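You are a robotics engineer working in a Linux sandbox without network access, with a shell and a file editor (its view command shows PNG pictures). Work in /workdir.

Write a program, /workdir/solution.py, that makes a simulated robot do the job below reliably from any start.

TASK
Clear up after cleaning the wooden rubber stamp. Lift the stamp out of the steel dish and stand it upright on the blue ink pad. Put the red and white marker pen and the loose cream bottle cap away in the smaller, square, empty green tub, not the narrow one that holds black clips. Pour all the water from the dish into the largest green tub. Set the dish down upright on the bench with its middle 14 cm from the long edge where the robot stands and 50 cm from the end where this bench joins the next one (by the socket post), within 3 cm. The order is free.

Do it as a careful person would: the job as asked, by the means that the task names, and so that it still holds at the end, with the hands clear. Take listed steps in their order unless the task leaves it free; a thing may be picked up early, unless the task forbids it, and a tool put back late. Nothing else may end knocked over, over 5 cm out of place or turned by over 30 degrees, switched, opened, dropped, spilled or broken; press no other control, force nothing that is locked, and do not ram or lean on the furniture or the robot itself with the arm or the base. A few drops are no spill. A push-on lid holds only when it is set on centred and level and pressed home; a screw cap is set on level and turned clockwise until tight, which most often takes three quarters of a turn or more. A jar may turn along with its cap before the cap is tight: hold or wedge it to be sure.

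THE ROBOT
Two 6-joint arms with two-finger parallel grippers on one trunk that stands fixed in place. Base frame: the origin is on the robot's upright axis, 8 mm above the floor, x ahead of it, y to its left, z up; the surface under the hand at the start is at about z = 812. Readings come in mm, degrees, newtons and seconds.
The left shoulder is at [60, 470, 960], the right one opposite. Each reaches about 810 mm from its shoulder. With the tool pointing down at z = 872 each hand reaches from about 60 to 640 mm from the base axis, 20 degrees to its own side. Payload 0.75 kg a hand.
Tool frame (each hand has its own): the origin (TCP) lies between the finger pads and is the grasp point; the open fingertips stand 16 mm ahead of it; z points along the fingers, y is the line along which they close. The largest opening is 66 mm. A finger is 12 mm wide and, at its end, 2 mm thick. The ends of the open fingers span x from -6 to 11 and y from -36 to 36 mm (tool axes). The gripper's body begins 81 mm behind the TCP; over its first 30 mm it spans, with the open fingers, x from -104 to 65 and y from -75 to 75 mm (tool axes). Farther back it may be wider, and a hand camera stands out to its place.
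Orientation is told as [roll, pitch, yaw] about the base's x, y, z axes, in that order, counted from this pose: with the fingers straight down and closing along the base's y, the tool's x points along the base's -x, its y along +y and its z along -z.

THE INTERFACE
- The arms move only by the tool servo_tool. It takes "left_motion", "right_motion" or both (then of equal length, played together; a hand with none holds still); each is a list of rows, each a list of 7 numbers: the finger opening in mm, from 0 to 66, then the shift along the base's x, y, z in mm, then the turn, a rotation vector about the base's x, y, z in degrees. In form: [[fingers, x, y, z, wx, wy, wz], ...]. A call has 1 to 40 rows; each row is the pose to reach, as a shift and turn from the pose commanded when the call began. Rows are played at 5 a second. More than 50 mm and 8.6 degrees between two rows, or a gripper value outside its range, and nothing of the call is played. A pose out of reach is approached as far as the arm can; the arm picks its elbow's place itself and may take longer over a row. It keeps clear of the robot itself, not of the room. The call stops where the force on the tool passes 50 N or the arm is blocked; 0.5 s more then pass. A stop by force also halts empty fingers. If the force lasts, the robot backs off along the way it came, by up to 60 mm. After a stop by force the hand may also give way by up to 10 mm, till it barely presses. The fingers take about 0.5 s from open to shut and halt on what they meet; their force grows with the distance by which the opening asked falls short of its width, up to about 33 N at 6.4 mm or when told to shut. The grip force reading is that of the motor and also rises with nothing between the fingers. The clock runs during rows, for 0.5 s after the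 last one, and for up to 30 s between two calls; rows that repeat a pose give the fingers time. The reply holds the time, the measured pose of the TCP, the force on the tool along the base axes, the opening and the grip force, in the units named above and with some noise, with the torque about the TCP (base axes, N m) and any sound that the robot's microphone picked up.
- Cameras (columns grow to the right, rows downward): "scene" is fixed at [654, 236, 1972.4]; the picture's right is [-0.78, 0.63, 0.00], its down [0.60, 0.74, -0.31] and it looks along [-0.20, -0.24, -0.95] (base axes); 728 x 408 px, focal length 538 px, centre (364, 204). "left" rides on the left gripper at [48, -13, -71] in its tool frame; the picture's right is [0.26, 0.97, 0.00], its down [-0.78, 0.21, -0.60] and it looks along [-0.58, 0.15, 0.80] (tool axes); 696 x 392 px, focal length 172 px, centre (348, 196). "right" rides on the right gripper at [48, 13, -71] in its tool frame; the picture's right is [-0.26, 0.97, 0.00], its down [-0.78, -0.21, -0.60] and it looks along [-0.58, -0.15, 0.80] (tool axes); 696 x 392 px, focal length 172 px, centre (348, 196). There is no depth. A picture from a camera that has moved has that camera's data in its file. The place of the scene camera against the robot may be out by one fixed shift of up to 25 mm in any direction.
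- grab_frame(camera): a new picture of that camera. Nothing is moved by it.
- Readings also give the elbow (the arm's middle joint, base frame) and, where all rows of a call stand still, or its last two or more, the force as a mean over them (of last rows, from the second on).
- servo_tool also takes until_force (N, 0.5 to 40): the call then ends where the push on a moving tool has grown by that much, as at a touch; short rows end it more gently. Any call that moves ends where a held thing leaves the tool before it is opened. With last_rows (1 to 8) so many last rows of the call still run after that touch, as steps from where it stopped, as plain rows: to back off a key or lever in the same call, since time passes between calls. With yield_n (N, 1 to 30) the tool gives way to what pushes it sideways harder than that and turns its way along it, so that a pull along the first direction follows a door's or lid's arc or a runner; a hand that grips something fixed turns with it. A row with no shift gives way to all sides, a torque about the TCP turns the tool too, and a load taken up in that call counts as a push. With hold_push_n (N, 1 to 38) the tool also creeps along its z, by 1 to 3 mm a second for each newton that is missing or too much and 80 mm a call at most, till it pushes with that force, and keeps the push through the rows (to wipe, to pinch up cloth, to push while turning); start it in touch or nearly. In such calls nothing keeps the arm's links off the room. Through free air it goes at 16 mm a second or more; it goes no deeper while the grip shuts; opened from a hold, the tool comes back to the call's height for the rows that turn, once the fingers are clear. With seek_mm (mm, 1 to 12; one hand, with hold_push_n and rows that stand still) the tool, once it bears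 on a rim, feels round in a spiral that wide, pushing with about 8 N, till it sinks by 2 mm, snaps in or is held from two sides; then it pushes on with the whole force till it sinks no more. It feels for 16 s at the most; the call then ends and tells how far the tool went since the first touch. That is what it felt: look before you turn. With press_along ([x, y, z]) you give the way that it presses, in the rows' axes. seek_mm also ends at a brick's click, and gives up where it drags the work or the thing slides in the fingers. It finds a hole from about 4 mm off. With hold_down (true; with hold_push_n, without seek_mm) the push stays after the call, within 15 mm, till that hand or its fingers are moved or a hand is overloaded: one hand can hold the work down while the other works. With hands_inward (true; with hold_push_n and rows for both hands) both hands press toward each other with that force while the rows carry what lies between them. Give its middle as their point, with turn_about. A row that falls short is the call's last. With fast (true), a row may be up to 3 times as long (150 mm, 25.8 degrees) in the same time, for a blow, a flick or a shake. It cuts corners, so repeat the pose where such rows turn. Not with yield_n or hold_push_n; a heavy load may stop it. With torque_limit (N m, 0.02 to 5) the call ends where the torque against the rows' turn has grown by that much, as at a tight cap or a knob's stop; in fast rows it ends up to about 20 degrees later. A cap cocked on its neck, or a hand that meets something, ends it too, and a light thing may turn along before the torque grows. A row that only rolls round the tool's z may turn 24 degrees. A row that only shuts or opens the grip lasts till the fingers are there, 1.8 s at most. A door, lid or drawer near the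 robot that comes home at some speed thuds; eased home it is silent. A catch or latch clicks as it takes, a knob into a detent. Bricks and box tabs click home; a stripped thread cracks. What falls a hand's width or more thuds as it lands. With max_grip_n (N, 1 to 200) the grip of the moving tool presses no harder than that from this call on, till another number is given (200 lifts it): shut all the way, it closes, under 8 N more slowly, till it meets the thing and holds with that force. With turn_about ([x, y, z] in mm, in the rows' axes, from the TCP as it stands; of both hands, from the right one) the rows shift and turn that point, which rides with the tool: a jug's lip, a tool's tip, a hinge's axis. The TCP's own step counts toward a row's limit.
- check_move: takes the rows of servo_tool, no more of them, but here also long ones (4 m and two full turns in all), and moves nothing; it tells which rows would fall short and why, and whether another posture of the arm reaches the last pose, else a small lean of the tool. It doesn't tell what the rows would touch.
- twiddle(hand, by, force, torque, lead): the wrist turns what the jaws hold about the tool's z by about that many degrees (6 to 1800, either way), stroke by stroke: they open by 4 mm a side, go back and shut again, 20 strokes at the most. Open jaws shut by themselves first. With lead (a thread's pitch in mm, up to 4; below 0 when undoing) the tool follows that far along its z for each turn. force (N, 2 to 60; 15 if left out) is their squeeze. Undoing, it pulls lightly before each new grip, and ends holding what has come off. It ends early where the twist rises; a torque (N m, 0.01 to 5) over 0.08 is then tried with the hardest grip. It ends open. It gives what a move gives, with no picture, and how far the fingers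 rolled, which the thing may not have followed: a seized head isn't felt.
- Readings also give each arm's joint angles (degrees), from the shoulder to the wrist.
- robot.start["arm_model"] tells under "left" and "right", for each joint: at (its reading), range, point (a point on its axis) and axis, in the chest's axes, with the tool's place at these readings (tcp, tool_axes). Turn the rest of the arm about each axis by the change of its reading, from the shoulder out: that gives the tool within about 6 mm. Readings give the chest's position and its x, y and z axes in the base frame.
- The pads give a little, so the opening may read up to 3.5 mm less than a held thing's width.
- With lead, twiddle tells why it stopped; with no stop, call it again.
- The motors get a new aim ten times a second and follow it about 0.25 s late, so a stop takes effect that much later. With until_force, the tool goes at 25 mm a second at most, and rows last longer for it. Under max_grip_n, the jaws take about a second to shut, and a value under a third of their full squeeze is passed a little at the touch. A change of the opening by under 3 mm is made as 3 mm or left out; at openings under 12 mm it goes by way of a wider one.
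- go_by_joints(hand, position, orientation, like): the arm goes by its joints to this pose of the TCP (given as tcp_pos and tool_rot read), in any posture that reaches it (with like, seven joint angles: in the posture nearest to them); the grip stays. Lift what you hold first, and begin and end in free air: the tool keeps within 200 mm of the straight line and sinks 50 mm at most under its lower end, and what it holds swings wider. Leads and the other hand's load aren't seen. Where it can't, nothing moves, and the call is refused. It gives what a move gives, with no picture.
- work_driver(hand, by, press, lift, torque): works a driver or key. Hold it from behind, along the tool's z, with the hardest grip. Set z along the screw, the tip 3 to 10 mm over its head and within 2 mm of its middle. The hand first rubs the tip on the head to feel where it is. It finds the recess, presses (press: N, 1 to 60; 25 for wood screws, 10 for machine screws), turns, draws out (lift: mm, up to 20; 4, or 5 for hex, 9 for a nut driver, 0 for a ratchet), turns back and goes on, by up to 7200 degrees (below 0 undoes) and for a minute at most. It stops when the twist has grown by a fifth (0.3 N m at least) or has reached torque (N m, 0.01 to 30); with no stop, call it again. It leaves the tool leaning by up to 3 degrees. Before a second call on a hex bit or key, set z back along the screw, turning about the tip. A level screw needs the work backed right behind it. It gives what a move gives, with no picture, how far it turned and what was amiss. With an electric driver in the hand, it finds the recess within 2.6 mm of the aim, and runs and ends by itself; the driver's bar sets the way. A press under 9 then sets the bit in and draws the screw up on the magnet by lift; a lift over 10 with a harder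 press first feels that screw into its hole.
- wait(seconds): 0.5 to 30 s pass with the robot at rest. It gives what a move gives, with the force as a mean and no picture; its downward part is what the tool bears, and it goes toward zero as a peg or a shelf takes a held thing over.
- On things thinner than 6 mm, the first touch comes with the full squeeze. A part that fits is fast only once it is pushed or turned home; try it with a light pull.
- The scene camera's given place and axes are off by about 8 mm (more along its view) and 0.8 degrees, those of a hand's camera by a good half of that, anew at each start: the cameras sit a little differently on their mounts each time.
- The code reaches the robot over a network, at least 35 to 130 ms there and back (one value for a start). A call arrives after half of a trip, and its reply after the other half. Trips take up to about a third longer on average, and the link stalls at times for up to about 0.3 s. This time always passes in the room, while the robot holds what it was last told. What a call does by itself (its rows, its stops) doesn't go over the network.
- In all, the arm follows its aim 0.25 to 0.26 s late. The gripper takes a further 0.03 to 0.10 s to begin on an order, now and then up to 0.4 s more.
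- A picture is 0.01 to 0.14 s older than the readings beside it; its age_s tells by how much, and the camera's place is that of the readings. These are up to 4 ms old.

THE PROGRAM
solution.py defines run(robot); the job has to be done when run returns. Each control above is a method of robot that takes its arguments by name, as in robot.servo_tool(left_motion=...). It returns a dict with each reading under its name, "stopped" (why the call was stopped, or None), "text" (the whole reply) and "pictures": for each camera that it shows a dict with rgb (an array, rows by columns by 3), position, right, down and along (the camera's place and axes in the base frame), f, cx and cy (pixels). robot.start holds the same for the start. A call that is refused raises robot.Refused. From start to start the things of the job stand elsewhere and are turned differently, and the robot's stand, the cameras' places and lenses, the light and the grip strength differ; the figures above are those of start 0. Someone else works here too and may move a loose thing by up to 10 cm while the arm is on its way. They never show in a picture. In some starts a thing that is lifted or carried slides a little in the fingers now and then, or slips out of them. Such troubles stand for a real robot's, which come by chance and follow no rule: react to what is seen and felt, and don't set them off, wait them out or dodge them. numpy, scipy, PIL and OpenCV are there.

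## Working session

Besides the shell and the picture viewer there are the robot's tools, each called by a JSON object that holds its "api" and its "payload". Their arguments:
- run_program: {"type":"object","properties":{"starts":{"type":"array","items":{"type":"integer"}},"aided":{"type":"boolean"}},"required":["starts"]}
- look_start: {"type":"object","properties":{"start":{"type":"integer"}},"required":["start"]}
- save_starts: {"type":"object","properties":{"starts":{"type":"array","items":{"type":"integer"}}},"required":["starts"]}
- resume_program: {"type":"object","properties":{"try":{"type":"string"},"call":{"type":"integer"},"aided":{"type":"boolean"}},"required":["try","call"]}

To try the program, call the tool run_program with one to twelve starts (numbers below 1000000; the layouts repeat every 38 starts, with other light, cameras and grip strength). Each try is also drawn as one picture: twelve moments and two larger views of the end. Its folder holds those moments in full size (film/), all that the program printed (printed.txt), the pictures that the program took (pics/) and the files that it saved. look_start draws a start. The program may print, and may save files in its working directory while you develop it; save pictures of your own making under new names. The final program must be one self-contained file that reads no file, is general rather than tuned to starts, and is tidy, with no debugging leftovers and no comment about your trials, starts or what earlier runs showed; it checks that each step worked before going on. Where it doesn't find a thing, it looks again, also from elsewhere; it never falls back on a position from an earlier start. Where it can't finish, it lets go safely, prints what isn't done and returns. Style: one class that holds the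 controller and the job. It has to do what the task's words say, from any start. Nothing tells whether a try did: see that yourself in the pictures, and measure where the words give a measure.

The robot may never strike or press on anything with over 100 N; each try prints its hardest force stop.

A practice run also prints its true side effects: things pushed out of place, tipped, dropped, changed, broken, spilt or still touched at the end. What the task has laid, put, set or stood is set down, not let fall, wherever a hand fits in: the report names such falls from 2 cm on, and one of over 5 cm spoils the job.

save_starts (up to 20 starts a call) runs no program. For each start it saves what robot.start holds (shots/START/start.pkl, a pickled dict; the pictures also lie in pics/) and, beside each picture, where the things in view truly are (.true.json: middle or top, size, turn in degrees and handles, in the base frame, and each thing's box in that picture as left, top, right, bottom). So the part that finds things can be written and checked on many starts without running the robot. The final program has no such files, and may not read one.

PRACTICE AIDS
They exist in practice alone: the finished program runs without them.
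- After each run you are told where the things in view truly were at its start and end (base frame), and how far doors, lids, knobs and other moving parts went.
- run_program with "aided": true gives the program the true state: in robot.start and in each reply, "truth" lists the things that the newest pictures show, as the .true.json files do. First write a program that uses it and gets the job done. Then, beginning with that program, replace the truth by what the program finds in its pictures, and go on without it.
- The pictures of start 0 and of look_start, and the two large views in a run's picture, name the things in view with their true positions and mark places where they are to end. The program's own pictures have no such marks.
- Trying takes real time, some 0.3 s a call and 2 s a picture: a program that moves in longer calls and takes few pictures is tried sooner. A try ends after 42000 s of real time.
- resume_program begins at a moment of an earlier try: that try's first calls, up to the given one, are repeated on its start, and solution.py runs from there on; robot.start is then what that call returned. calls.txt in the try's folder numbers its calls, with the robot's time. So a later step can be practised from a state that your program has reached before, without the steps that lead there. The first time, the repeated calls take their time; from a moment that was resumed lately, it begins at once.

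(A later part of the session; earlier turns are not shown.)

{"api": "run_program", "payload": {"starts": [1,2,3,4], "aided": true}}

```text
start 1: the program ran to its end; ended at 111 s after 97 calls; force stops 0; side effects: cleaner dish was dragged, not carried; picture: runs/008_start1/film.png
truly, at the start (base frame, mm): rubber stamp middle [604.0, -85.0, 871.0], turned 96.0 degrees; ink pad top [544.0, -416.0, 842.0], turned 24.0 degrees; marker pen middle [437.0, -153.0, 837.0], turned -29.0 degrees; square green parts tub middle [758.0, -298.0, 913.0], turned 45.0 degrees; bottle cap middle [456.0, -20.0, 839.0], turned 96.0 degrees; cleaner dish middle [604.0, -85.0, 849.0], turned 96.0 degrees; large green parts tub middle [549.0, 190.0, 923.0], turned 21.0 degrees; black packing bench top [907.0, -476.0, 828.0], turned 96.0 degrees; ink pad middle [529.0, -383.0, 836.0], turned 24.0 degrees; narrow green parts tub middle [645.0, 481.0, 913.0], turned 96.0 degrees
truly, at the end (base frame, mm): rubber stamp middle [542.0, -421.0, 881.0], turned 23.0 degrees; ink pad top [544.0, -416.0, 842.0], turned 24.0 degrees; marker pen middle [763.0, -279.0, 842.0], turned -1.0 degrees; square green parts tub middle [758.0, -298.0, 913.0], turned 45.0 degrees; bottle cap middle [740.0, -332.0, 843.0], turned -65.0 degrees; cleaner dish middle [636.0, -97.0, 849.0], turned 99.0 degrees; large green parts tub middle [549.0, 190.0, 923.0], turned 21.0 degrees; black packing bench top [907.0, -476.0, 828.0], turned 96.0 degrees; ink pad middle [529.0, -383.0, 836.0], turned 24.0 degrees; spring clip middle [886.0, 110.0, 840.0], turned to -0.0 degrees (shut 0.0, open 140.0); clear poly bag middle [942.0, 119.0, 869.0]; clear poly bag middle [933.0,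 143.0, 904.0]; clear poly bag middle [954.0, 122.0, 854.0]; round panel light middle [990.0, -93.0, 845.0], turned 108.0 degrees; bagged panel light middle [955.0, 130.0, 846.0], turned -164.0 degrees; spring clip middle [908.0, 233.0, 840.0], turned to -0.0 degrees (shut 0.0, open 140.0)
truly, parts that move: spring clip turns from 0 (shut) to 140 (open) degrees: -0 at the start, -0 to -0 on the way, -0 at the end; spring clip turns from 0 (shut) to 140 (open) degrees: -0 at the start, -0 to -0 on the way, -0 at the end; spring clip turns from 0 (shut) to 140 (open) degrees: -0 at the start, -0 to -0 on the way, -0 at the end; spring clip turns from 0 (shut) to 140 (open) degrees: -0 at the start, -0 to -0 on the way, -0 at the end; spring clip turns from 0 (shut) to 140 (open) degrees: -0 at the start, -0 to -0 on the way, -0 at the end
3, 3.0, 1.6, -0.6], [-0.0, -0.3, 0.9, -0.5]]
   75.0 load stamp 28.6 30.7 [ 1. -2.  1.] tilt 1 1.0
   79.5 load stamp 28.6 31.1 [-3. -4. -5.] tilt 2 1.0
   82.9 at touch [ 1.7 -1.3  4.4] [-0.5 -0.9  0.2] [[0.3, 2.8, 1.6, 0.5], [-0.0, -0.1, 0.1, -0.7]]
   MOVED cleaner dish [604. -85. 849.] -> [620. -90. 849.] 0 t 97.7
   99.3 at grasp [1.5 0.4 1. ] [-0.2 -0.7  0.6] [[0.2, 1.0, 2.0, -0.3], [-0.0, -0.3, 0.5, -0.8]]
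TROUBLE 100.9 the dish is not held rce: [0.9, 1.4, -9.4]; right_mean force: [1.13, 1.05, -9.56]; right_moment: [-0.05, -0.46, -0.08]; right_opening: 50.4; right_grasp_force: 0.0; right_joint angles: [-0.1, -20.4, 0.0, 90.1, -0.1, 108.3, 0.2]; right_elbow: [11.0, -470.2, 1262.1]; left joints allow a turn about the tool's z of: [230.0, -110.0]; chest position: [0.0, -0.2, 960.1]; chest axes: [[1.0, 0.0, 0.0], [0.0, 1.0, 0.0], [0.0, 0.0, 1.0]]
[548.5 -59.1 860.2] 0.0
[549.9 -59.3 861.9]
   MOVED cleaner dish [620. -90. 849.] -> [636. -97. 849.] 0 t 105.8
   107.4 at grasp [2.  1.7 1.6] [-0.1 -0.7  0.5] [[0.3, 1.9, 1.9, -0.3], [-0.0, -0.2, 1.0, -0.5]]
TROUBLE 109.0 the dish is not held orce: [1.5, 0.8, -9.9]; right_mean force: [1.26, 0.89, -9.64]; right_moment: [-0.09, -0.4, -0.07]; right_opening: 50.4; right_grasp_force: 0.0; right_joint angles: [-0.1, -20.4, 0.0, 90.1, -0.1, 108.3, 0.2]; right_elbow: [11.0, -470.2, 1262.1]; left joints allow a turn about the tool's z of: [230.0, -120.0]; chest position: [0.0, -0.2, 960.1]; chest axes: [[1.0, 0.0, 0.0], [0.0, 1.0, 0.0], [0.0, 0.0, 1.0]]
[564.8 -64.2 860.9] 0.0
[564.6 -64.  860.6]
TROUBLE 110.6 the left hand has no clear way rce: [0.8, 1.5, -8.2]; right_mean force: [1.46, 1.06, -9.78]; right_moment: [-0.06, -0.43, -0.04]; right_opening: 50.4; right_grasp_force: 0.0; right_joint angles: [-0.1, -20.4, 0.0, 90.1, -0.1, 108.3, 0.2]; right_elbow: [11.0, -470.2, 1262.1]; left joints allow a turn about the tool's z of: [230.0, -120.0]; chest position: [0.0, -0.2, 960.1]; chest axes: [[1.0, 0.0, 0.0], [0.0, 1.0, 0.0], [0.0, 0.0, 1.0]]
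TROUBLE 110.6 the left hand has no clear way rce: [0.8, 1.5, -8.2]; right_mean force: [1.46, 1.06, -9.78]; right_moment: [-0.06, -0.43, -0.04]; right_opening: 50.4; right_grasp_force: 0.0; right_joint angles: [-0.1, -20.4, 0.0, 90.1, -0.1, 108.3, 0.2]; right_elbow: [11.0, -470.2, 1262.1]; left joints allow a turn about the tool's z of: [230.0, -120.0]; chest position: [0.0, -0.2, 960.1]; chest axes: [[1.0, 0.0, 0.0], [0.0, 1.0, 0.0], [0.0, 0.0, 1.0]]
dish error [159. -78.  -0.]

start 2: the program ran to its end; ended at 146 s after 108 calls; force stops 0; side effects: spilled 79 ml or g; something was spilt; picture: runs/008_start2/film.png
truly, at the start (base frame, mm): rubber stamp middle [552.0, 50.0, 855.0], turned 91.0 degrees; ink pad top [433.0, -292.0, 826.0], turned 109.0 degrees; marker pen middle [413.0, -74.0, 822.0], turned 14.0 degrees; square green parts tub middle [645.0, -146.0, 897.0], turned -37.0 degrees; bottle cap middle [411.0, 127.0, 823.0], turned 91.0 degrees; cleaner dish middle [552.0, 50.0, 834.0], turned 91.0 degrees; large green parts tub middle [601.0, 392.0, 907.0], turned 90.0 degrees; black packing bench top [819.0, -366.0, 812.0], turned 91.0 degrees; sealer plug middle [393.0, 727.0, 912.0], turned 91.0 degrees; ink pad middle [398.0, -304.0, 820.0], turned 109.0 degrees; spring clip middle [586.0, -490.0, 822.0], turned 30.0 degrees; spring clip middle [586.0, -474.0, 820.0], turned 28.0 degrees; spring clip middle [583.0, -519.0, 820.0], turned -20.0 degrees
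truly, at the end (base frame, mm): rubber stamp middle [437.0, -292.0, 866.0], turned 108.0 degrees; ink pad top [433.0, -292.0, 827.0], turned 109.0 degrees; marker pen middle [618.0, -125.0, 826.0], turned 28.0 degrees; square green parts tub middle [646.0, -146.0, 897.0], turned -37.0 degrees; bottle cap middle [704.0, -143.0, 827.0], turned -135.0 degrees; cleaner dish middle [603.0, 17.0, 834.0], turned 103.0 degrees; large green parts tub middle [601.0, 392.0, 907.0], turned 90.0 degrees; black packing bench top [819.0, -366.0, 812.0], turned 91.0 degrees; ink pad middle [398.0, -304.0, 821.0], turned 109.0 degrees; spring clip middle [586.0, -490.0, 822.0], turned 30.0 degrees; spring clip middle [586.0, -474.0, 820.0], turned 28.0 degrees; spring clip middle [583.0, -519.0, 820.0], turned -20.0 degrees
truly, parts that move: spring clip turns from 0 (shut) to 140 (open) degrees: -0 at the start, -0 to -0 on the way, -0 at the end; spring clip turns from 0 (shut) to 140 (open) degrees: -0 at the start, -0 to -0 on the way, -0 at the end; spring clip turns from 0 (shut) to 140 (open) degrees: -0 at the start, -0 to -0 on the way, -0 at the end; spring clip turns from 0 (shut) to 140 (open) degrees: -0 at the start, -0 to -0 on the way, -0 at the end
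   24.0 at grasp [ 0.8 -2.  -0.6] [-0.6 -0.1 -0.2] [[0.3, 1.5, 1.8, -0.3], [0.2, -0.5, 0.7, -0.8]]
   27.0 load pen 15.6 31.4 [ 1. -4. -0.] tilt 13 1.0
    servo_tool 42.0 STOP None heard thud
   58.9 at grasp [1.4 0.7 2. ] [ 0.7 -0.3  0.2] [[0.1, 3.0, 1.8, 0.2], [-0.0, -0.0, 0.2, -0.8]]
   62.5 load cap 35.2 17.6 [ 4. -1.  0.] tilt 1 1.0
    servo_tool 77.2 STOP None heard thud
   92.1 at grasp [-0.2 -1.1 -1.6] [0.1 0.3 0.2] [[0.2, 3.5, 2.1, 0.2], [0.0, -0.3, 0.2, -1.2]]
   95.9 load stamp 28.2 30.8 [ 2. -2.  3.] tilt 1 1.0
   101.8 load stamp 28.2 31.1 [ 2. -0.  2.] tilt 0 1.0
   106.7 at touch [ 2.4  0.2 -1.8] [ 1.  -0.5 -0.5] [[-0.0, 2.6, 2.6, 0.7], [-0.2, -0.2, 0.1, -1.6]]
   123.0 at grasp [ 1.9 -0.6 23.9] [-1.3 -1.8  0.2] [[0.0, 0.8, 2.0, -0.3], [-0.1, -0.4, -0.2, -0.9]]
   MOVED cleaner dish [555.  45. 834.] -> [540.  51. 870.] 60 t 123.0
TROUBLE 124.6 the dish is not held : [-9.3, -0.9, -13.0]; right_mean force: [-9.46, -0.42, -12.99]; right_moment: [0.1, -0.45, 0.03]; right_opening: 50.2; right_grasp_force: 0.1; right_joint angles: [0.1, -19.4, 0.0, 89.7, 0.2, 109.2, -0.4]; right_elbow: [17.0, -469.9, 1263.1]; left joints allow a turn about the tool's z of: [170.0, -170.0]; chest position: [-0.1, -0.0, 960.0]; chest axes: [[1.0, 0.0, 0.0], [0.0, 1.0, 0.0], [0.0, 0.0, 1.0]]
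[499.7  92.6 837.4] 0.0
[499.7  92.4 836.9]
   MOVED cleaner dish [535.  52. 871.] -> [576.  19. 834.] 0 t 126.9
   MOVED cleaner dish [576.  19. 834.] -> [585.  12. 834.] 0 t 135.4
   137.1 at grasp [ 5.2 -4.  22.8] [-1.5 -2.5 -0.1] [[0.3, 1.4, 1.6, -0.2], [0.0, -0.3, 0.9, -1.2]]
   MOVED cleaner dish [585.  12. 834.] -> [603.  17. 834.] 0 t 137.1
TROUBLE 138.7 the dish is not held  [-8.3, -1.1, -12.9]; right_mean force: [-9.48, -0.31, -12.85]; right_moment: [0.08, -0.43, 0.04]; right_opening: 50.2; right_grasp_force: 0.1; right_joint angles: [0.1, -19.4, 0.0, 89.7, 0.2, 109.2, -0.4]; right_elbow: [17.0, -469.9, 1263.1]; left joints allow a turn about the tool's z of: [200.0, -150.0]; chest position: [-0.1, -0.0, 960.0]; chest axes: [[1.0, 0.0, 0.0], [0.0, 1.0, 0.0], [0.0, 0.0, 1.0]]
[522.8  43.6 848.6] 0.0
[522.5  43.3 848.5]
dish error [ 172. -111.    0.]

start 3: the program ran to its end; ended at 141 s after 104 calls; force stops 0; side effects: cleaner dish was dragged, not carried; picture: runs/008_start3/film.png
truly, at the start (base frame, mm): rubber stamp middle [536.0, -21.0, 856.0], turned 84.0 degrees; ink pad top [280.0, -362.0, 827.0], turned -11.0 degrees; marker pen middle [367.0, -22.0, 822.0], turned 112.0 degrees; square green parts tub middle [631.0, -277.0, 898.0], turned -160.0 degrees; bottle cap middle [406.0, 75.0, 824.0], turned 84.0 degrees; cleaner dish middle [536.0, -21.0, 835.0], turned 84.0 degrees; large green parts tub middle [612.0, 292.0, 908.0], turned 62.0 degrees; black packing bench top [748.0, -467.0, 813.0], turned 84.0 degrees; ink pad middle [286.0, -327.0, 821.0], turned -11.0 degrees; sealer plug middle [466.0, 672.0, 913.0], turned 84.0 degrees; spring clip middle [503.0, -544.0, 821.0], turned 21.0 degrees; spring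 clip middle [500.0, -560.0, 822.0], turned 22.0 degrees; spring clip middle [493.0, -588.0, 821.0], turned -27.0 degrees; spring clip middle [520.0, -566.0, 826.0], turned 67.0 degrees; spring clip middle [527.0, -552.0, 819.0], turned 71.0 degrees; spring clip middle [516.0, -597.0, 822.0], turned -33.0 degrees
truly, at the end (base frame, mm): rubber stamp middle [279.0, -376.0, 866.0], turned -13.0 degrees; ink pad top [280.0, -362.0, 827.0], turned -11.0 degrees; marker pen middle [634.0, -299.0, 826.0], turned 171.0 degrees; square green parts tub middle [631.0, -277.0, 898.0], turned -160.0 degrees; bottle cap middle [438.0, 101.0, 824.0], turned 101.0 degrees; cleaner dish middle [565.0, -43.0, 835.0], turned 74.0 degrees; large green parts tub middle [612.0, 292.0, 908.0], turned 62.0 degrees; black packing bench top [748.0, -467.0, 813.0], turned 84.0 degrees; ink pad middle [287.0, -327.0, 821.0], turned -11.0 degrees; sealer plug middle [466.0, 672.0, 913.0], turned 84.0 degrees; spring clip middle [503.0, -544.0, 821.0], turned 21.0 degrees; spring clip middle [500.0, -560.0, 822.0], turned 22.0 degrees; spring clip middle [493.0, -588.0, 821.0], turned -27.0 degrees; spring clip middle [520.0, -566.0, 826.0], turned 67.0 degrees; spring clip middle [527.0, -552.0, 819.0], turned 71.0 degrees; spring clip middle [516.0, -597.0, 822.0], turned -33.0 degrees
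truly, parts that move: spring clip turns from 0 (shut) to 140 (open) degrees: -0 at the start, -0 to -0 on the way, -0 at the end; spring clip turns from 0 (shut) to 140 (open) degrees: -0 at the start, -0 to -0 on the way, -0 at the end; spring clip turns from 0 (shut) to 140 (open) degrees: -0 at the start, -0 to -0 on the way, -0 at the end; spring clip turns from 0 (shut) to 140 (open) degrees: -0 at the start, -0 to -0 on the way, -0 at the end
  3.9 22.3] [ 2.1 -1.1 -0.3] [[0.2, 2.3, 2.0, -0.7], [-0.0, -0.5, 0.7, -0.9]]
   MOVED bottle cap [429. 100. 824.] -> [436.  99. 824.] 0 t 77.3
TROUBLE 85.0 the cap is not held l_rot: [0.9, -38.1, 56.1]; right_wrist_force: [-0.6, 0.2, -8.6]; right_moment: [0.32, -0.23, 0.02]; right_opening: 0.0; right_grasp_force: 2.6; right_joint angles: [57.5, 46.5, 0.0, 60.1, 0.1, 35.3, 0.9]; right_elbow: [198.9, -251.9, 1123.0]; right joints allow a turn about the tool's z of: [170.0, -170.0]; chest position: [-0.0, -0.1, 959.9]; chest axes: [[1.0, 0.0, 0.0], [0.0, 1.0, 0.0], [0.0, 0.0, 1.0]]
[419.9  94.3 880.1] 0.0
[420.6  94.9 883.1]
   MOVED rubber stamp [536. -21. 856.] -> [540. -26. 856.] 0 t 91.3
   93.0 at grasp [ 1.6 -2.2 -0.7] [ 0.3 -0.3 -0.6] [[0.4, 2.6, 1.8, -0.2], [-0.0, -0.4, 0.7, -1.1]]
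   MOVED rubber stamp [540. -26. 856.] -> [544. -34. 856.] 1 t 93.0
   96.6 load stamp 26.7 27.7 [  8. -12.   0.] tilt 1 0.0
   102.2 load stamp 26.7 27.9 [ -4. -11.   6.] tilt 4 1.0
   108.5 at touch [ 2.3  0.1 -6.3] [ 0.2 -1.5 -0.3] [[0.9, 2.3, 2.4, 1.3], [-0.0, -0.1, -0.3, -1.6]]
   MOVED cleaner dish [536. -21. 835.] -> [542. -26. 835.] 0 t 121.8
   123.5 at grasp [ 2.8 -1.5 24.5] [-1.2 -1.2  0.5] [[0.3, 1.0, 1.8, -0.4], [0.1, -0.5, -0.3, -0.5]]
   MOVED cleaner dish [542. -26. 835.] -> [551. -34. 837.] 3 t 123.5
TROUBLE 125.1 the dish is not held 11.8]; right_mean force: [-8.99, 0.81, -11.46]; right_moment: [-0.09, -0.39, -0.06]; right_opening: 49.7; right_grasp_force: 0.1; right_joint angles: [-0.8, -19.6, 0.0, 90.0, -0.1, 108.9, 0.2]; right_elbow: [14.8, -469.0, 1263.1]; left joints allow a turn about the tool's z of: [170.0, -170.0]; chest position: [-0.2, 0.1, 959.9]; chest axes: [[1.0, 0.0, 0.0003], [0.0, 1.0, -0.0001], [-0.0003, 0.0001, 1.0]]
[500.1  20.3 868.2] 0.0
[487.7   7.9 867.8]
   MOVED cleaner dish [552. -35. 835.] -> [559. -41. 835.] 0 t 130.8
   132.5 at grasp [ 1.8 -2.4 23.9] [-1.2 -1.3  0.4] [[0.3, 2.0, 1.5, -0.3], [0.0, -0.2, 0.2, -0.6]]
TROUBLE 134.1 the dish is not held 1.6]; right_mean force: [-8.75, 0.78, -11.37]; right_moment: [-0.06, -0.36, -0.07]; right_opening: 49.7; right_grasp_force: 0.0; right_joint angles: [-0.8, -19.6, 0.0, 90.0, -0.1, 108.9, 0.2]; right_elbow: [15.9, -469.1, 1263.0]; left joints allow a turn about the tool's z of: [200.0, -150.0]; chest position: [-0.3, -0.0, 960.2]; chest axes: [[1.0, 0.0, 0.0004], [0.0, 1.0, -0.0001], [-0.0004, 0.0001, 1.0]]
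[502.   -6.4 868.9] 0.0
[493.8 -14.9 867. ]
dish error [ 139. -115.    0.]

start 4: the program ran to its end; ended at 135 s after 98 calls; force stops 0; side effects: none; picture: runs/008_start4/film.png
truly, at the start (base frame, mm): rubber stamp middle [583.0, 27.0, 855.0], turned 85.0 degrees; ink pad top [372.0, -249.0, 826.0], turned 0.0 degrees; marker pen middle [374.0, -38.0, 821.0], turned 168.0 degrees; square green parts tub middle [728.0, -206.0, 897.0], turned -117.0 degrees; bottle cap middle [450.0, 118.0, 823.0], turned 85.0 degrees; cleaner dish middle [583.0, 27.0, 834.0], turned 85.0 degrees; large green parts tub middle [552.0, 327.0, 907.0], turned 104.0 degrees; black packing bench top [807.0, -413.0, 812.0], turned 85.0 degrees; ink pad middle [372.0, -213.0, 820.0], turned 0.0 degrees; spring clip middle [562.0, -514.0, 821.0], turned 24.0 degrees; spring clip middle [565.0, -497.0, 820.0], turned 22.0 degrees; spring clip middle [557.0, -542.0, 820.0], turned -25.0 degrees; spring clip middle [583.0, -518.0, 825.0], turned 68.0 degrees; spring clip middle [554.0, -595.0, 818.0], turned -124.0 degrees; spring clip middle [569.0, -569.0, 820.0], turned 173.0 degrees; spring clip middle [579.0, -550.0, 821.0], turned -31.0 degrees
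truly, at the end (base frame, mm): rubber stamp middle [369.0, -258.0, 865.0], turned -4.0 degrees; ink pad top [372.0, -249.0, 826.0], turned 0.0 degrees; marker pen middle [714.0, -200.0, 826.0], turned 44.0 degrees; square green parts tub middle [728.0, -206.0, 897.0], turned -117.0 degrees; bottle cap middle [779.0, -180.0, 827.0], turned -99.0 degrees; cleaner dish middle [626.0, -16.0, 834.0], turned 68.0 degrees; large green parts tub middle [604.0, 313.0, 907.0], turned 104.0 degrees; black packing bench top [807.0, -413.0, 812.0], turned 85.0 degrees; ink pad middle [372.0, -213.0, 820.0], turned 0.0 degrees; spring clip middle [562.0, -514.0, 821.0], turned 24.0 degrees; spring clip middle [557.0, -542.0, 820.0], turned -25.0 degrees; spring clip middle [565.0, -497.0, 820.0], turned 22.0 degrees; spring clip middle [583.0, -518.0, 825.0], turned 68.0 degrees; spring clip middle [554.0, -595.0, 818.0], turned -124.0 degrees; spring clip middle [569.0, -569.0, 820.0], turned 173.0 degrees; spring clip middle [579.0, -550.0, 821.0], turned -31.0 degrees
truly, parts that move: spring clip turns from 0 (shut) to 140 (open) degrees: -0 at the start, -0 to -0 on the way, -0 at the end; spring clip turns from 0 (shut) to 140 (open) degrees: -0 at the start, -0 to -0 on the way, -0 at the end; spring clip turns from 0 (shut) to 140 (open) degrees: -0 at the start, -0 to -0 on the way, -0 at the end; spring clip turns from 0 (shut) to 140 (open) degrees: -0 at the start, -0 to -0 on the way, -0 at the end
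   26.4 at grasp [-2.3  0.1  0.2] [0.2 0.8 0.1] [[0.3, 1.5, 0.5, 1.2], [-0.2, 0.5, -0.9, 0.4]]
   29.5 load pen 15.6 24.8 [-0. -2.  0.] tilt 1 1.0
    servo_tool 42.3 STOP None heard thud
   52.5 at grasp [1.1 1.1 1.8] [ 0.5 -0.2 -0.2] [[0.2, 2.2, 2.3, -0.6], [-0.0, -0.5, 0.2, -1.1]]
   MOVED bottle cap [450. 118. 823.] -> [457. 112. 823.] 0 t 52.5
   56.0 load cap 36.4 19.3 [ 7. -5.  1.] tilt 0 0.0
    servo_tool 67.2 STOP None heard thud
   81.5 at grasp [-0.  -1.3 -0.6] [-0.2 -0.3 -0.6] [[0.2, 3.3, 1.5, 0.4], [0.0, -0.1, 0.2, -0.8]]
   MOVED rubber stamp [584.  26. 855.] -> [589.  17. 855.] 0 t 81.5
   85.4 load stamp 27.6 25.0 [  5. -10.  -0.] tilt 0 1.0
   90.8 load stamp 27.6 24.8 [-6. -9. -4.] tilt 4 0.0
   94.6 at touch [2.4 0.2 4.5] [ 0.4 -1.3 -0.1] [[0.4, 3.0, 1.7, 0.7], [0.0, -0.0, -0.2, -0.9]]
   MOVED large green parts tub [552. 327. 907.] -> [604. 313. 907.] 0 t 101.9
   MOVED cleaner dish [583.  27. 834.] -> [594.  17. 834.] 0 t 109.9
   111.7 at grasp [ 4.8 -3.1 23. ] [-1.3 -2.2  0.3] [[0.3, 1.1, 1.5, -0.5], [-0.0, -0.4, 0.8, -0.3]]
   MOVED cleaner dish [594.  17. 834.] -> [607.   2. 834.] 0 t 111.7
TROUBLE 113.4 the dish is not held e: [-9.7, 1.2, -11.2]; right_mean force: [-8.95, 1.25, -10.74]; right_moment: [-0.1, -0.37, -0.06]; right_opening: 49.6; right_grasp_force: 0.0; right_joint angles: [-0.2, -19.4, 0.0, 90.0, -0.2, 108.8, 0.0]; right_elbow: [17.1, -470.0, 1263.2]; left joints allow a turn about the tool's z of: [200.0, -150.0]; chest position: [0.0, 0.1, 960.0]; chest axes: [[1.0, 0.0, 0.0], [0.0, 1.0, 0.0], [0.0, 0.0, 1.0]]
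[529.3  51.8 847.7] 0.0
[529.5  51.5 847.7]
   MOVED cleaner dish [607.   2. 834.] -> [618.  -8. 834.] 0 t 122.0
   123.8 at grasp [ 4.9 -3.8 22.1] [-1.5 -2.1 -0. ] [[0.3, 1.1, 1.6, -0.3], [-0.0, -0.4, 0.8, -0.3]]
   MOVED cleaner dish [618.  -8. 834.] -> [626. -16. 834.] 0 t 123.8
TROUBLE 125.4 the dish is not held e: [-10.1, 0.6, -9.9]; right_mean force: [-8.7, 1.24, -10.56]; right_moment: [-0.11, -0.29, -0.06]; right_opening: 49.6; right_grasp_force: 0.1; right_joint angles: [-0.2, -19.4, 0.0, 90.0, -0.2, 108.8, 0.0]; right_elbow: [17.1, -470.0, 1263.2]; left joints allow a turn about the tool's z of: [190.0, -150.0]; chest position: [0.0, 0.1, 960.0]; chest axes: [[1.0, 0.0, 0.0], [0.0, 1.0, 0.0], [0.0, 0.0, 1.0]]
[557.8  32.6 848.2] 0.0
[557.7  32.8 848.1]
dish error [ 156. -133.    0.]
```

```bash
cd /workdir && ls -la . dev dev/src runs && wc -l dev/src/* dev/*.py
```

```text
.:
total 72
drwxr-xr-x  8 agent agent  4096 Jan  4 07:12 .
drwxr-xr-x 22 root  root   4096 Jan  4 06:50 ..
drwxr-xr-x  3 agent agent  4096 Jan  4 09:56 dev
drwxr-xr-x  2 agent agent  4096 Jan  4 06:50 pics
drwxr-xr-x 11 agent agent  4096 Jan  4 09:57 runs
drwxr-xr-x 40 agent agent  4096 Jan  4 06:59 shots
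-rw-r--r--  1 agent agent 34772 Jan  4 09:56 solution.py
drwxr-xr-x  3 agent agent  4096 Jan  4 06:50 start0
drwxr-xr-x  2 agent agent  4096 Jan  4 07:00 tmp

dev:
total 72
drwxr-xr-x 3 agent agent  4096 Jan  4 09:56 .
drwxr-xr-x 8 agent agent  4096 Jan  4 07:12 ..
-rw-r--r-- 1 agent agent  3807 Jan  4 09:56 aided.py
-rw-r--r-- 1 agent agent   290 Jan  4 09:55 build.py
-rw-r--r-- 1 agent agent  1419 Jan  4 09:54 common.py
-rw-r--r-- 1 agent agent  2901 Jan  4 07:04 core0.py
-rw-r--r-- 1 agent agent   939 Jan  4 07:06 grip.py
-rw-r--r-- 1 agent agent  2398 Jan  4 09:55 plantest.py
-rw-r--r-- 1 agent agent 30516 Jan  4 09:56 sol.py
drwxr-xr-x 2 agent agent  4096 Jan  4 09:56 src
-rw-r--r-- 1 agent agent   445 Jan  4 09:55 world.py

dev/src:
total 48
drwxr-xr-x 2 agent agent 4096 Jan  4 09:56 .
drwxr-xr-x 3 agent agent 4096 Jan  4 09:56 ..
-rw-r--r-- 1 agent agent 3320 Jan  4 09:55 0head.py
-rw-r--r-- 1 agent agent 8858 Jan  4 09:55 1geom.py
-rw-r--r-- 1 agent agent 6655 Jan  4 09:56 2motion.py
-rw-r--r-- 1 agent agent 6699 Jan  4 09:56 3plan.py
-rw-r--r-- 1 agent agent 4984 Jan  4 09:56 5job.py

runs:
total 44
drwxr-xr-x 11 agent agent 4096 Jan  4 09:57 .
drwxr-xr-x  8 agent agent 4096 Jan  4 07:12 ..
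drwxr-xr-x  3 agent agent 4096 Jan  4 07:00 003_start6
drwxr-xr-x  4 agent agent 4096 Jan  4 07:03 004_start0
drwxr-xr-x  4 agent agent 4096 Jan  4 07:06 005_start0
drwxr-xr-x  4 agent agent 4096 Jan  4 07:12 006_start0
drwxr-xr-x  4 agent agent 4096 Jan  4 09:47 007_start0
drwxr-xr-x  4 agent agent 4096 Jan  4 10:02 008_start1
drwxr-xr-x  4 agent agent 4096 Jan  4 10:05 008_start2
drwxr-xr-x  4 agent agent 4096 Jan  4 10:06 008_start3
drwxr-xr-x  4 agent agent 4096 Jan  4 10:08 008_start4
   85 dev/src/0head.py
  182 dev/src/1geom.py
  123 dev/src/2motion.py
  110 dev/src/3plan.py
  117 dev/src/5job.py
   60 dev/aided.py
    5 dev/build.py
   31 dev/common.py
   53 dev/core0.py
   18 dev/grip.py
   44 dev/plantest.py
  617 dev/sol.py
    7 dev/world.py
 1452 total
```

```bash
cd /workdir && cat dev/src/0head.py dev/src/1geom.py
```

```text
"""Clear up after cleaning a rubber stamp.

The pen and the bottle cap go into the square tub, the stamp onto the ink pad,
the water into the large tub, and the dish to a place measured from the bench's
front edge and from its seam with the next bench.

Lengths are in mm and angles in degrees. A pose is a 4 x 4 matrix in the base
frame; most geometry also takes stacks of poses.
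"""

from types import SimpleNamespace

import cv2
import numpy as np
from scipy import ndimage
from scipy.optimize import least_squares
from scipy.spatial.transform import Rotation

# The robot.
SIDE = {"left": -1, "right": 1}
SHOULDER = {"left": np.array([60.0, 470, 960]), "right": np.array([60.0, -470, 960])}
UPPER_ARM, FOREARM, HAND = 305.9, 300.0, 200.0
ELBOW_CRANK = 11.31
JOINT_LOW = np.array([-100, -70, 26, -165, 8, -167])
JOINT_HIGH = np.array([100, 65, 155, 165, 119, 167])
LAG_RISING = np.array([-0.3, -0.25, -0.2, 0, -0.5, 0])
LAG_FALLING = np.array([0.3, 1.5, 1.1, 0, 0.1, 0])
FINGERS_DOWN = np.diag([-1.0, 1, -1, 1])
WIDE_OPEN = 66
# Blocks (x, y and z ranges, tool frame): rail, camera, bracket, stalk, motor.
HAND_BLOCKS = [
    ((-25, 25), (-75, 75), (-100, -70)),
    ((42, 66), (-30, 30), (-85, -62)),
    ((-110, -62), (-22, 22), (-138, -94)),
    ((-45, 35), (-25, 25), (-130, -100)),
    ((-35, 35), (-35, 35), (-225, -150)),
]
# Sections of a finger (tool frame): z, lowest x, highest x, thickness.
FINGER_SECTIONS = [(16, -6, 6, 2), (0, -10, 12, 7), (-15, -14, 16, 12),
                   (-30, -18, 22, 16), (-45, -22, 28, 21), (-60, -23, 26, 23)]

# The things: half length, half width and corner radius at the top, height,
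# how far the foot is drawn in, and the wall's thickness where it is hollow.
BODIES = {
    "cap": (18.5, 18.5, 18.5, 22, 0, None),
    "pen": (67.5, 9.5, 5, 18, 0, None),
    "stamp": (31, 16, 3, 78, 0, None),
    "pad": (55, 108, 3, 16, 0, None),
    "dish": (67, 67, 67, 43, 14, 3),
    "square tub": (80, 75, 12, 170, 8, 9),
    "large tub": (112.5, 82.5, 12, 190, 8, 9),
    "narrow tub": (82.5, 62.5, 12, 170, 0, None),
}
# Finger openings for taking and letting go, the width that shows a sound hold, and the force.
GRIPS = {
    "cap": SimpleNamespace(opening=56, release=50, width=(18, 42), force=20),
    "pen": SimpleNamespace(opening=38, release=32, width=(12.5, 23), force=200),
    "stamp": SimpleNamespace(opening=54, release=50, width=(22, 33), force=200),
    "dish": SimpleNamespace(opening=32, release=26, width=(1, 9), force=200),
}
STAND_OFF = 60.0
POUR_ANGLE = 108
NOMINAL_BENCH_HEIGHT = 820.0
DISH_WALL_LEAN = 18.0
DISH_FLOOR = 4.0
PAD_HEIGHT = 14.0
KNOB_HEIGHT = 62.0
DISH_FROM_EDGE, DISH_FROM_SEAM = 140.0, 500.0


class StampCleanup:
    """The controller (geometry, motion, planning, vision) and the job."""

    def __init__(self, robot):
        self.robot = robot
        self.state = robot.start
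        self.command = {hand: self.tool_pose(hand) for hand in SIDE}
        self.home = dict(self.command)
        self.opening = {hand: WIDE_OPEN for hand in SIDE}
        self.lag = {hand: np.array([LAG_FALLING, LAG_RISING]) for hand in SIDE}
        self.slack = {hand: np.full(6, 0.8) for hand in SIDE}
        self.held = {hand: None for hand in SIDE}
        self.things = {}
        self.bench_height = NOMINAL_BENCH_HEIGHT
        self.corner = None

    # ------------------------------------------------------------ geometry

    @staticmethod
    def shift(x=0.0, y=0.0, z=0.0):
        offsets = np.stack(np.broadcast_arrays(x, y, z), -1)
        pose = np.tile(np.eye(4), offsets.shape[:-1] + (1, 1))
        pose[..., :3, 3] = offsets
        return pose

    @staticmethod
    def turn(axis, degrees):
        angle = np.radians(degrees)
        i, j = {"x": (1, 2), "y": (2, 0), "z": (0, 1)}[axis]
        pose = np.tile(np.eye(4), np.shape(angle) + (1, 1))
        pose[..., i, i] = pose[..., j, j] = np.cos(angle)
        pose[..., j, i] = np.sin(angle)
        pose[..., i, j] = -np.sin(angle)
        return pose

    @staticmethod
    def combine(*factors):
        """All products that take one pose from each factor."""
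        poses = np.eye(4)[None]
        for factor in factors:
            poses = (poses[:, None] @ np.reshape(factor, (-1, 4, 4))).reshape(-1, 4, 4)
        return poses

    @staticmethod
    def apply(pose, points):
        return points @ np.swapaxes(pose[..., :3, :3], -1, -2) + pose[..., None, :3, 3]

    @staticmethod
    def moved(pose, offset):
        pose = np.array(pose)
        pose[..., :3, 3] += offset
        return pose

    @staticmethod
    def difference(start, end):
        """Shift and rotation vector (base axes) that lead from start to end."""
        rotation = end[..., :3, :3] @ np.swapaxes(start[..., :3, :3], -1, -2)
        return (end[..., :3, 3] - start[..., :3, 3],
                Rotation.from_matrix(rotation).as_rotvec(degrees=True))

    def separation(self, start, end):
        """How far two poses are apart, a degree counting as 5 mm."""
        offset, rotation = self.difference(start, end)
        return np.maximum(np.linalg.norm(offset, axis=-1), 5 * np.linalg.norm(rotation, axis=-1))

    @staticmethod
    def ground_distance(a, b):
        return np.linalg.norm(a[..., :2, 3] - b[..., :2, 3], axis=-1)

    @staticmethod
    def yaw(pose):
        return np.degrees(np.arctan2(pose[..., 1, 0], pose[..., 0, 0]))

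    @staticmethod
    def tilt(pose):
        return np.degrees(np.arccos(np.clip(pose[..., 2, 2], -1, 1)))

    def between(self, start, end, fractions):
        offset, rotation = self.difference(start, end)
        poses = self.shift(*(start[:3, 3] + np.outer(fractions, offset)).T)
        turns = Rotation.from_rotvec(np.outer(fractions, rotation), degrees=True)
        poses[:, :3, :3] = turns.as_matrix() @ start[:3, :3]
        return poses

    def line(self, start, end):
        return self.between(start, end, np.linspace(0, 1, int(self.separation(start, end) / 10) + 2))

    def backed_off(self, pose, distance):
        """The tool pose drawn back along its fingers and upward."""
        way = [0, 0, 0.7] - pose[..., :3, 2]
        return self.moved(pose, distance * way / np.linalg.norm(way, axis=-1, keepdims=True))

    # ---------------------------------------------------------- kinematics

    def pose_of_joints(self, hand, joints):
        base, shoulder, elbow, twist, bend, roll = np.moveaxis(joints, -1, 0)
        side = SIDE[hand]
        return (self.shift(*SHOULDER[hand]) @ self.turn("z", side * base)
                @ self.turn("y", shoulder + ELBOW_CRANK) @ self.shift(z=UPPER_ARM)
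                @ self.turn("y", elbow - ELBOW_CRANK) @ self.shift(z=FOREARM)
                @ self.turn("z", side * twist) @ self.turn("y", bend)
                @ self.turn("z", side * roll) @ self.shift(z=HAND))

    def joints_of_pose(self, hand, pose):
        """Joint angles with the elbow up; out of reach, the elbow comes out straight."""
        wrist = pose[..., :3, 3] - HAND * pose[..., :3, 2] - SHOULDER[hand]
        span = np.linalg.norm(wrist, axis=-1)
        cosine = (span ** 2 - UPPER_ARM ** 2 - FOREARM ** 2) / (2 * UPPER_ARM * FOREARM)
        fold = np.arccos(np.clip(cosine, -1, 1))
        lean = np.arccos(wrist[..., 2] / span) - np.arctan2(
            FOREARM * np.sin(fold), UPPER_ARM + FOREARM * np.cos(fold))
        base = np.arctan2(wrist[..., 1], wrist[..., 0])
        rest = self.turn("y", -np.degrees(lean + fold)) @ self.turn("z", -np.degrees(base)) @ pose
        twist = np.arctan2(rest[..., 1, 2], rest[..., 0, 2])
        bend = np.arccos(np.clip(rest[..., 2, 2], -1, 1))
        roll = np.arctan2(rest[..., 2, 1], -rest[..., 2, 0])
        side = SIDE[hand]
        joints = np.degrees(np.stack([side * base, lean, fold, side * twist, bend, side * roll], -1))
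        return joints + [0, -ELBOW_CRANK, ELBOW_CRANK, 0, 0, 0]

    @staticmethod
    def joint_margin(joints):
        return np.minimum(joints - JOINT_LOW, JOINT_HIGH - joints).min(-1)

    def tool_pose(self, hand):
        roll, pitch, yaw = self.state[f"{hand}_tool_rot"]
        return (self.shift(*self.state[f"{hand}_tcp_pos"]) @ self.turn("z", yaw)
                @ self.turn("y", pitch) @ self.turn("x", roll) @ FINGERS_DOWN)

    # ----------------------------------------------------------- clearance

    @staticmethod
    def ring(radius, height, count=24):
        angles = np.linspace(0, 2 * np.pi, count, endpoint=False)
        return np.column_stack([radius * np.cos(angles), radius * np.sin(angles), np.full(count, height)])

    @staticmethod
    def lattice(ranges, spacing=26):
        axes = [np.linspace(low, high, int((high - low) / spacing) + 2) for low, high in ranges]
        return np.stack(np.meshgrid(*axes), -1).reshape(-1, 3)

    @staticmethod
    def finger_points(opening):
        return np.array([(x, sign * (opening / 2 + y), z) for sign in (-1, 1)
                         for z, low, high, thickness in FINGER_SECTIONS
                         for x in (low, high) for y in (0, thickness)])

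    def body_points(self, name):
        length, width, radius, height, inset, _ = BODIES[name]
        if radius == length:
            return np.vstack([self.ring(radius - inset, 0, 18), self.ring(radius, height, 18)])
        return self.lattice([(-length, length), (-width, width), (0, min(height, 20))])

    def distance_to_thing(self, name, points):
        """Signed distance from points to a thing's body, or to its wall if it is hollow."""
        length, width, radius, height, inset, wall = BODIES[name]
        local = self.apply(np.linalg.inv(self.things[name]), points)
        x, y = np.abs(local[..., 0]) - length + radius, np.abs(local[..., 1]) - width + radius
        outward = (np.hypot(np.maximum(x, 0), np.maximum(y, 0)) + np.minimum(np.maximum(x, y), 0)
                   - radius + inset * np.clip(1 - local[..., 2] / height, 0, 1))
        if wall:
            outward = np.abs(outward + wall / 2) - wall / 2
        upward = np.abs(local[..., 2] - height / 2) - height / 2
        return np.hypot(np.maximum(outward, 0), np.maximum(upward, 0)) + np.minimum(np.maximum(outward, upward), 0)

    def clearance(self, hand, poses, opening, load=None, touch=()):
        """For each tool pose, the least gap of the hand, forearm and load to anything else.

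        The fingers and the load may touch the things (or "bench") named in touch.
        """
        near = self.finger_points(opening)
        if load:
            near = np.vstack([near, self.apply(load.in_hand, self.body_points(load.name))])
        joints = self.joints_of_pose(hand, poses)
        upper = self.turn("z", SIDE[hand] * joints[:, 0]) @ self.turn("y", joints[:, 1] + ELBOW_CRANK)
        elbow = SHOULDER[hand] + UPPER_ARM * upper[:, :3, 2]
        wrist = poses[:, :3, 3] - HAND * poses[:, :3, 2]
        forearm = np.linspace(wrist, elbow, 10, axis=1)[:, :7]
        rigid = np.vstack([near] + [self.lattice(block) for block in HAND_BLOCKS])
        points = np.concatenate([self.apply(poses, rigid), forearm], 1)
        padding = np.r_[np.zeros(len(near)), np.full(len(rigid) - len(near), 6), np.full(7, 40)]
        gaps = {name: self.distance_to_thing(name, points) for name in self.things
                if not (load and load.name == name)}
        gaps["bench"] = points[..., 2] - self.bench_height
        gaps["trunk"] = np.maximum(points[..., 0] - 175, points[..., 2] - 900)
        return np.min([(gap - padding)[:, len(near) * (name in touch):].min(1) for name, gap in gaps.items()], 0)

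    def awkwardness(self, hand, poses, opening, load=None, touch=()):
        """Cost of tool poses: grows near joint limits and obstacles, infinite beyond."""
        margin = self.joint_margin(self.joints_of_pose(hand, poses))
        cost = np.where(margin > 0, np.maximum(22 - margin, 0) ** 2 / 10, np.inf)
        reachable = np.flatnonzero(margin > 0)
        for first in range(0, len(reachable), 500):
            batch = reachable[first:first + 500]
            gap = self.clearance(hand, poses[batch], opening, load, touch)
            cost[batch] += np.where(gap > 0, np.maximum(22 - gap, 0) ** 2 / 6, np.inf)
        return cost
```

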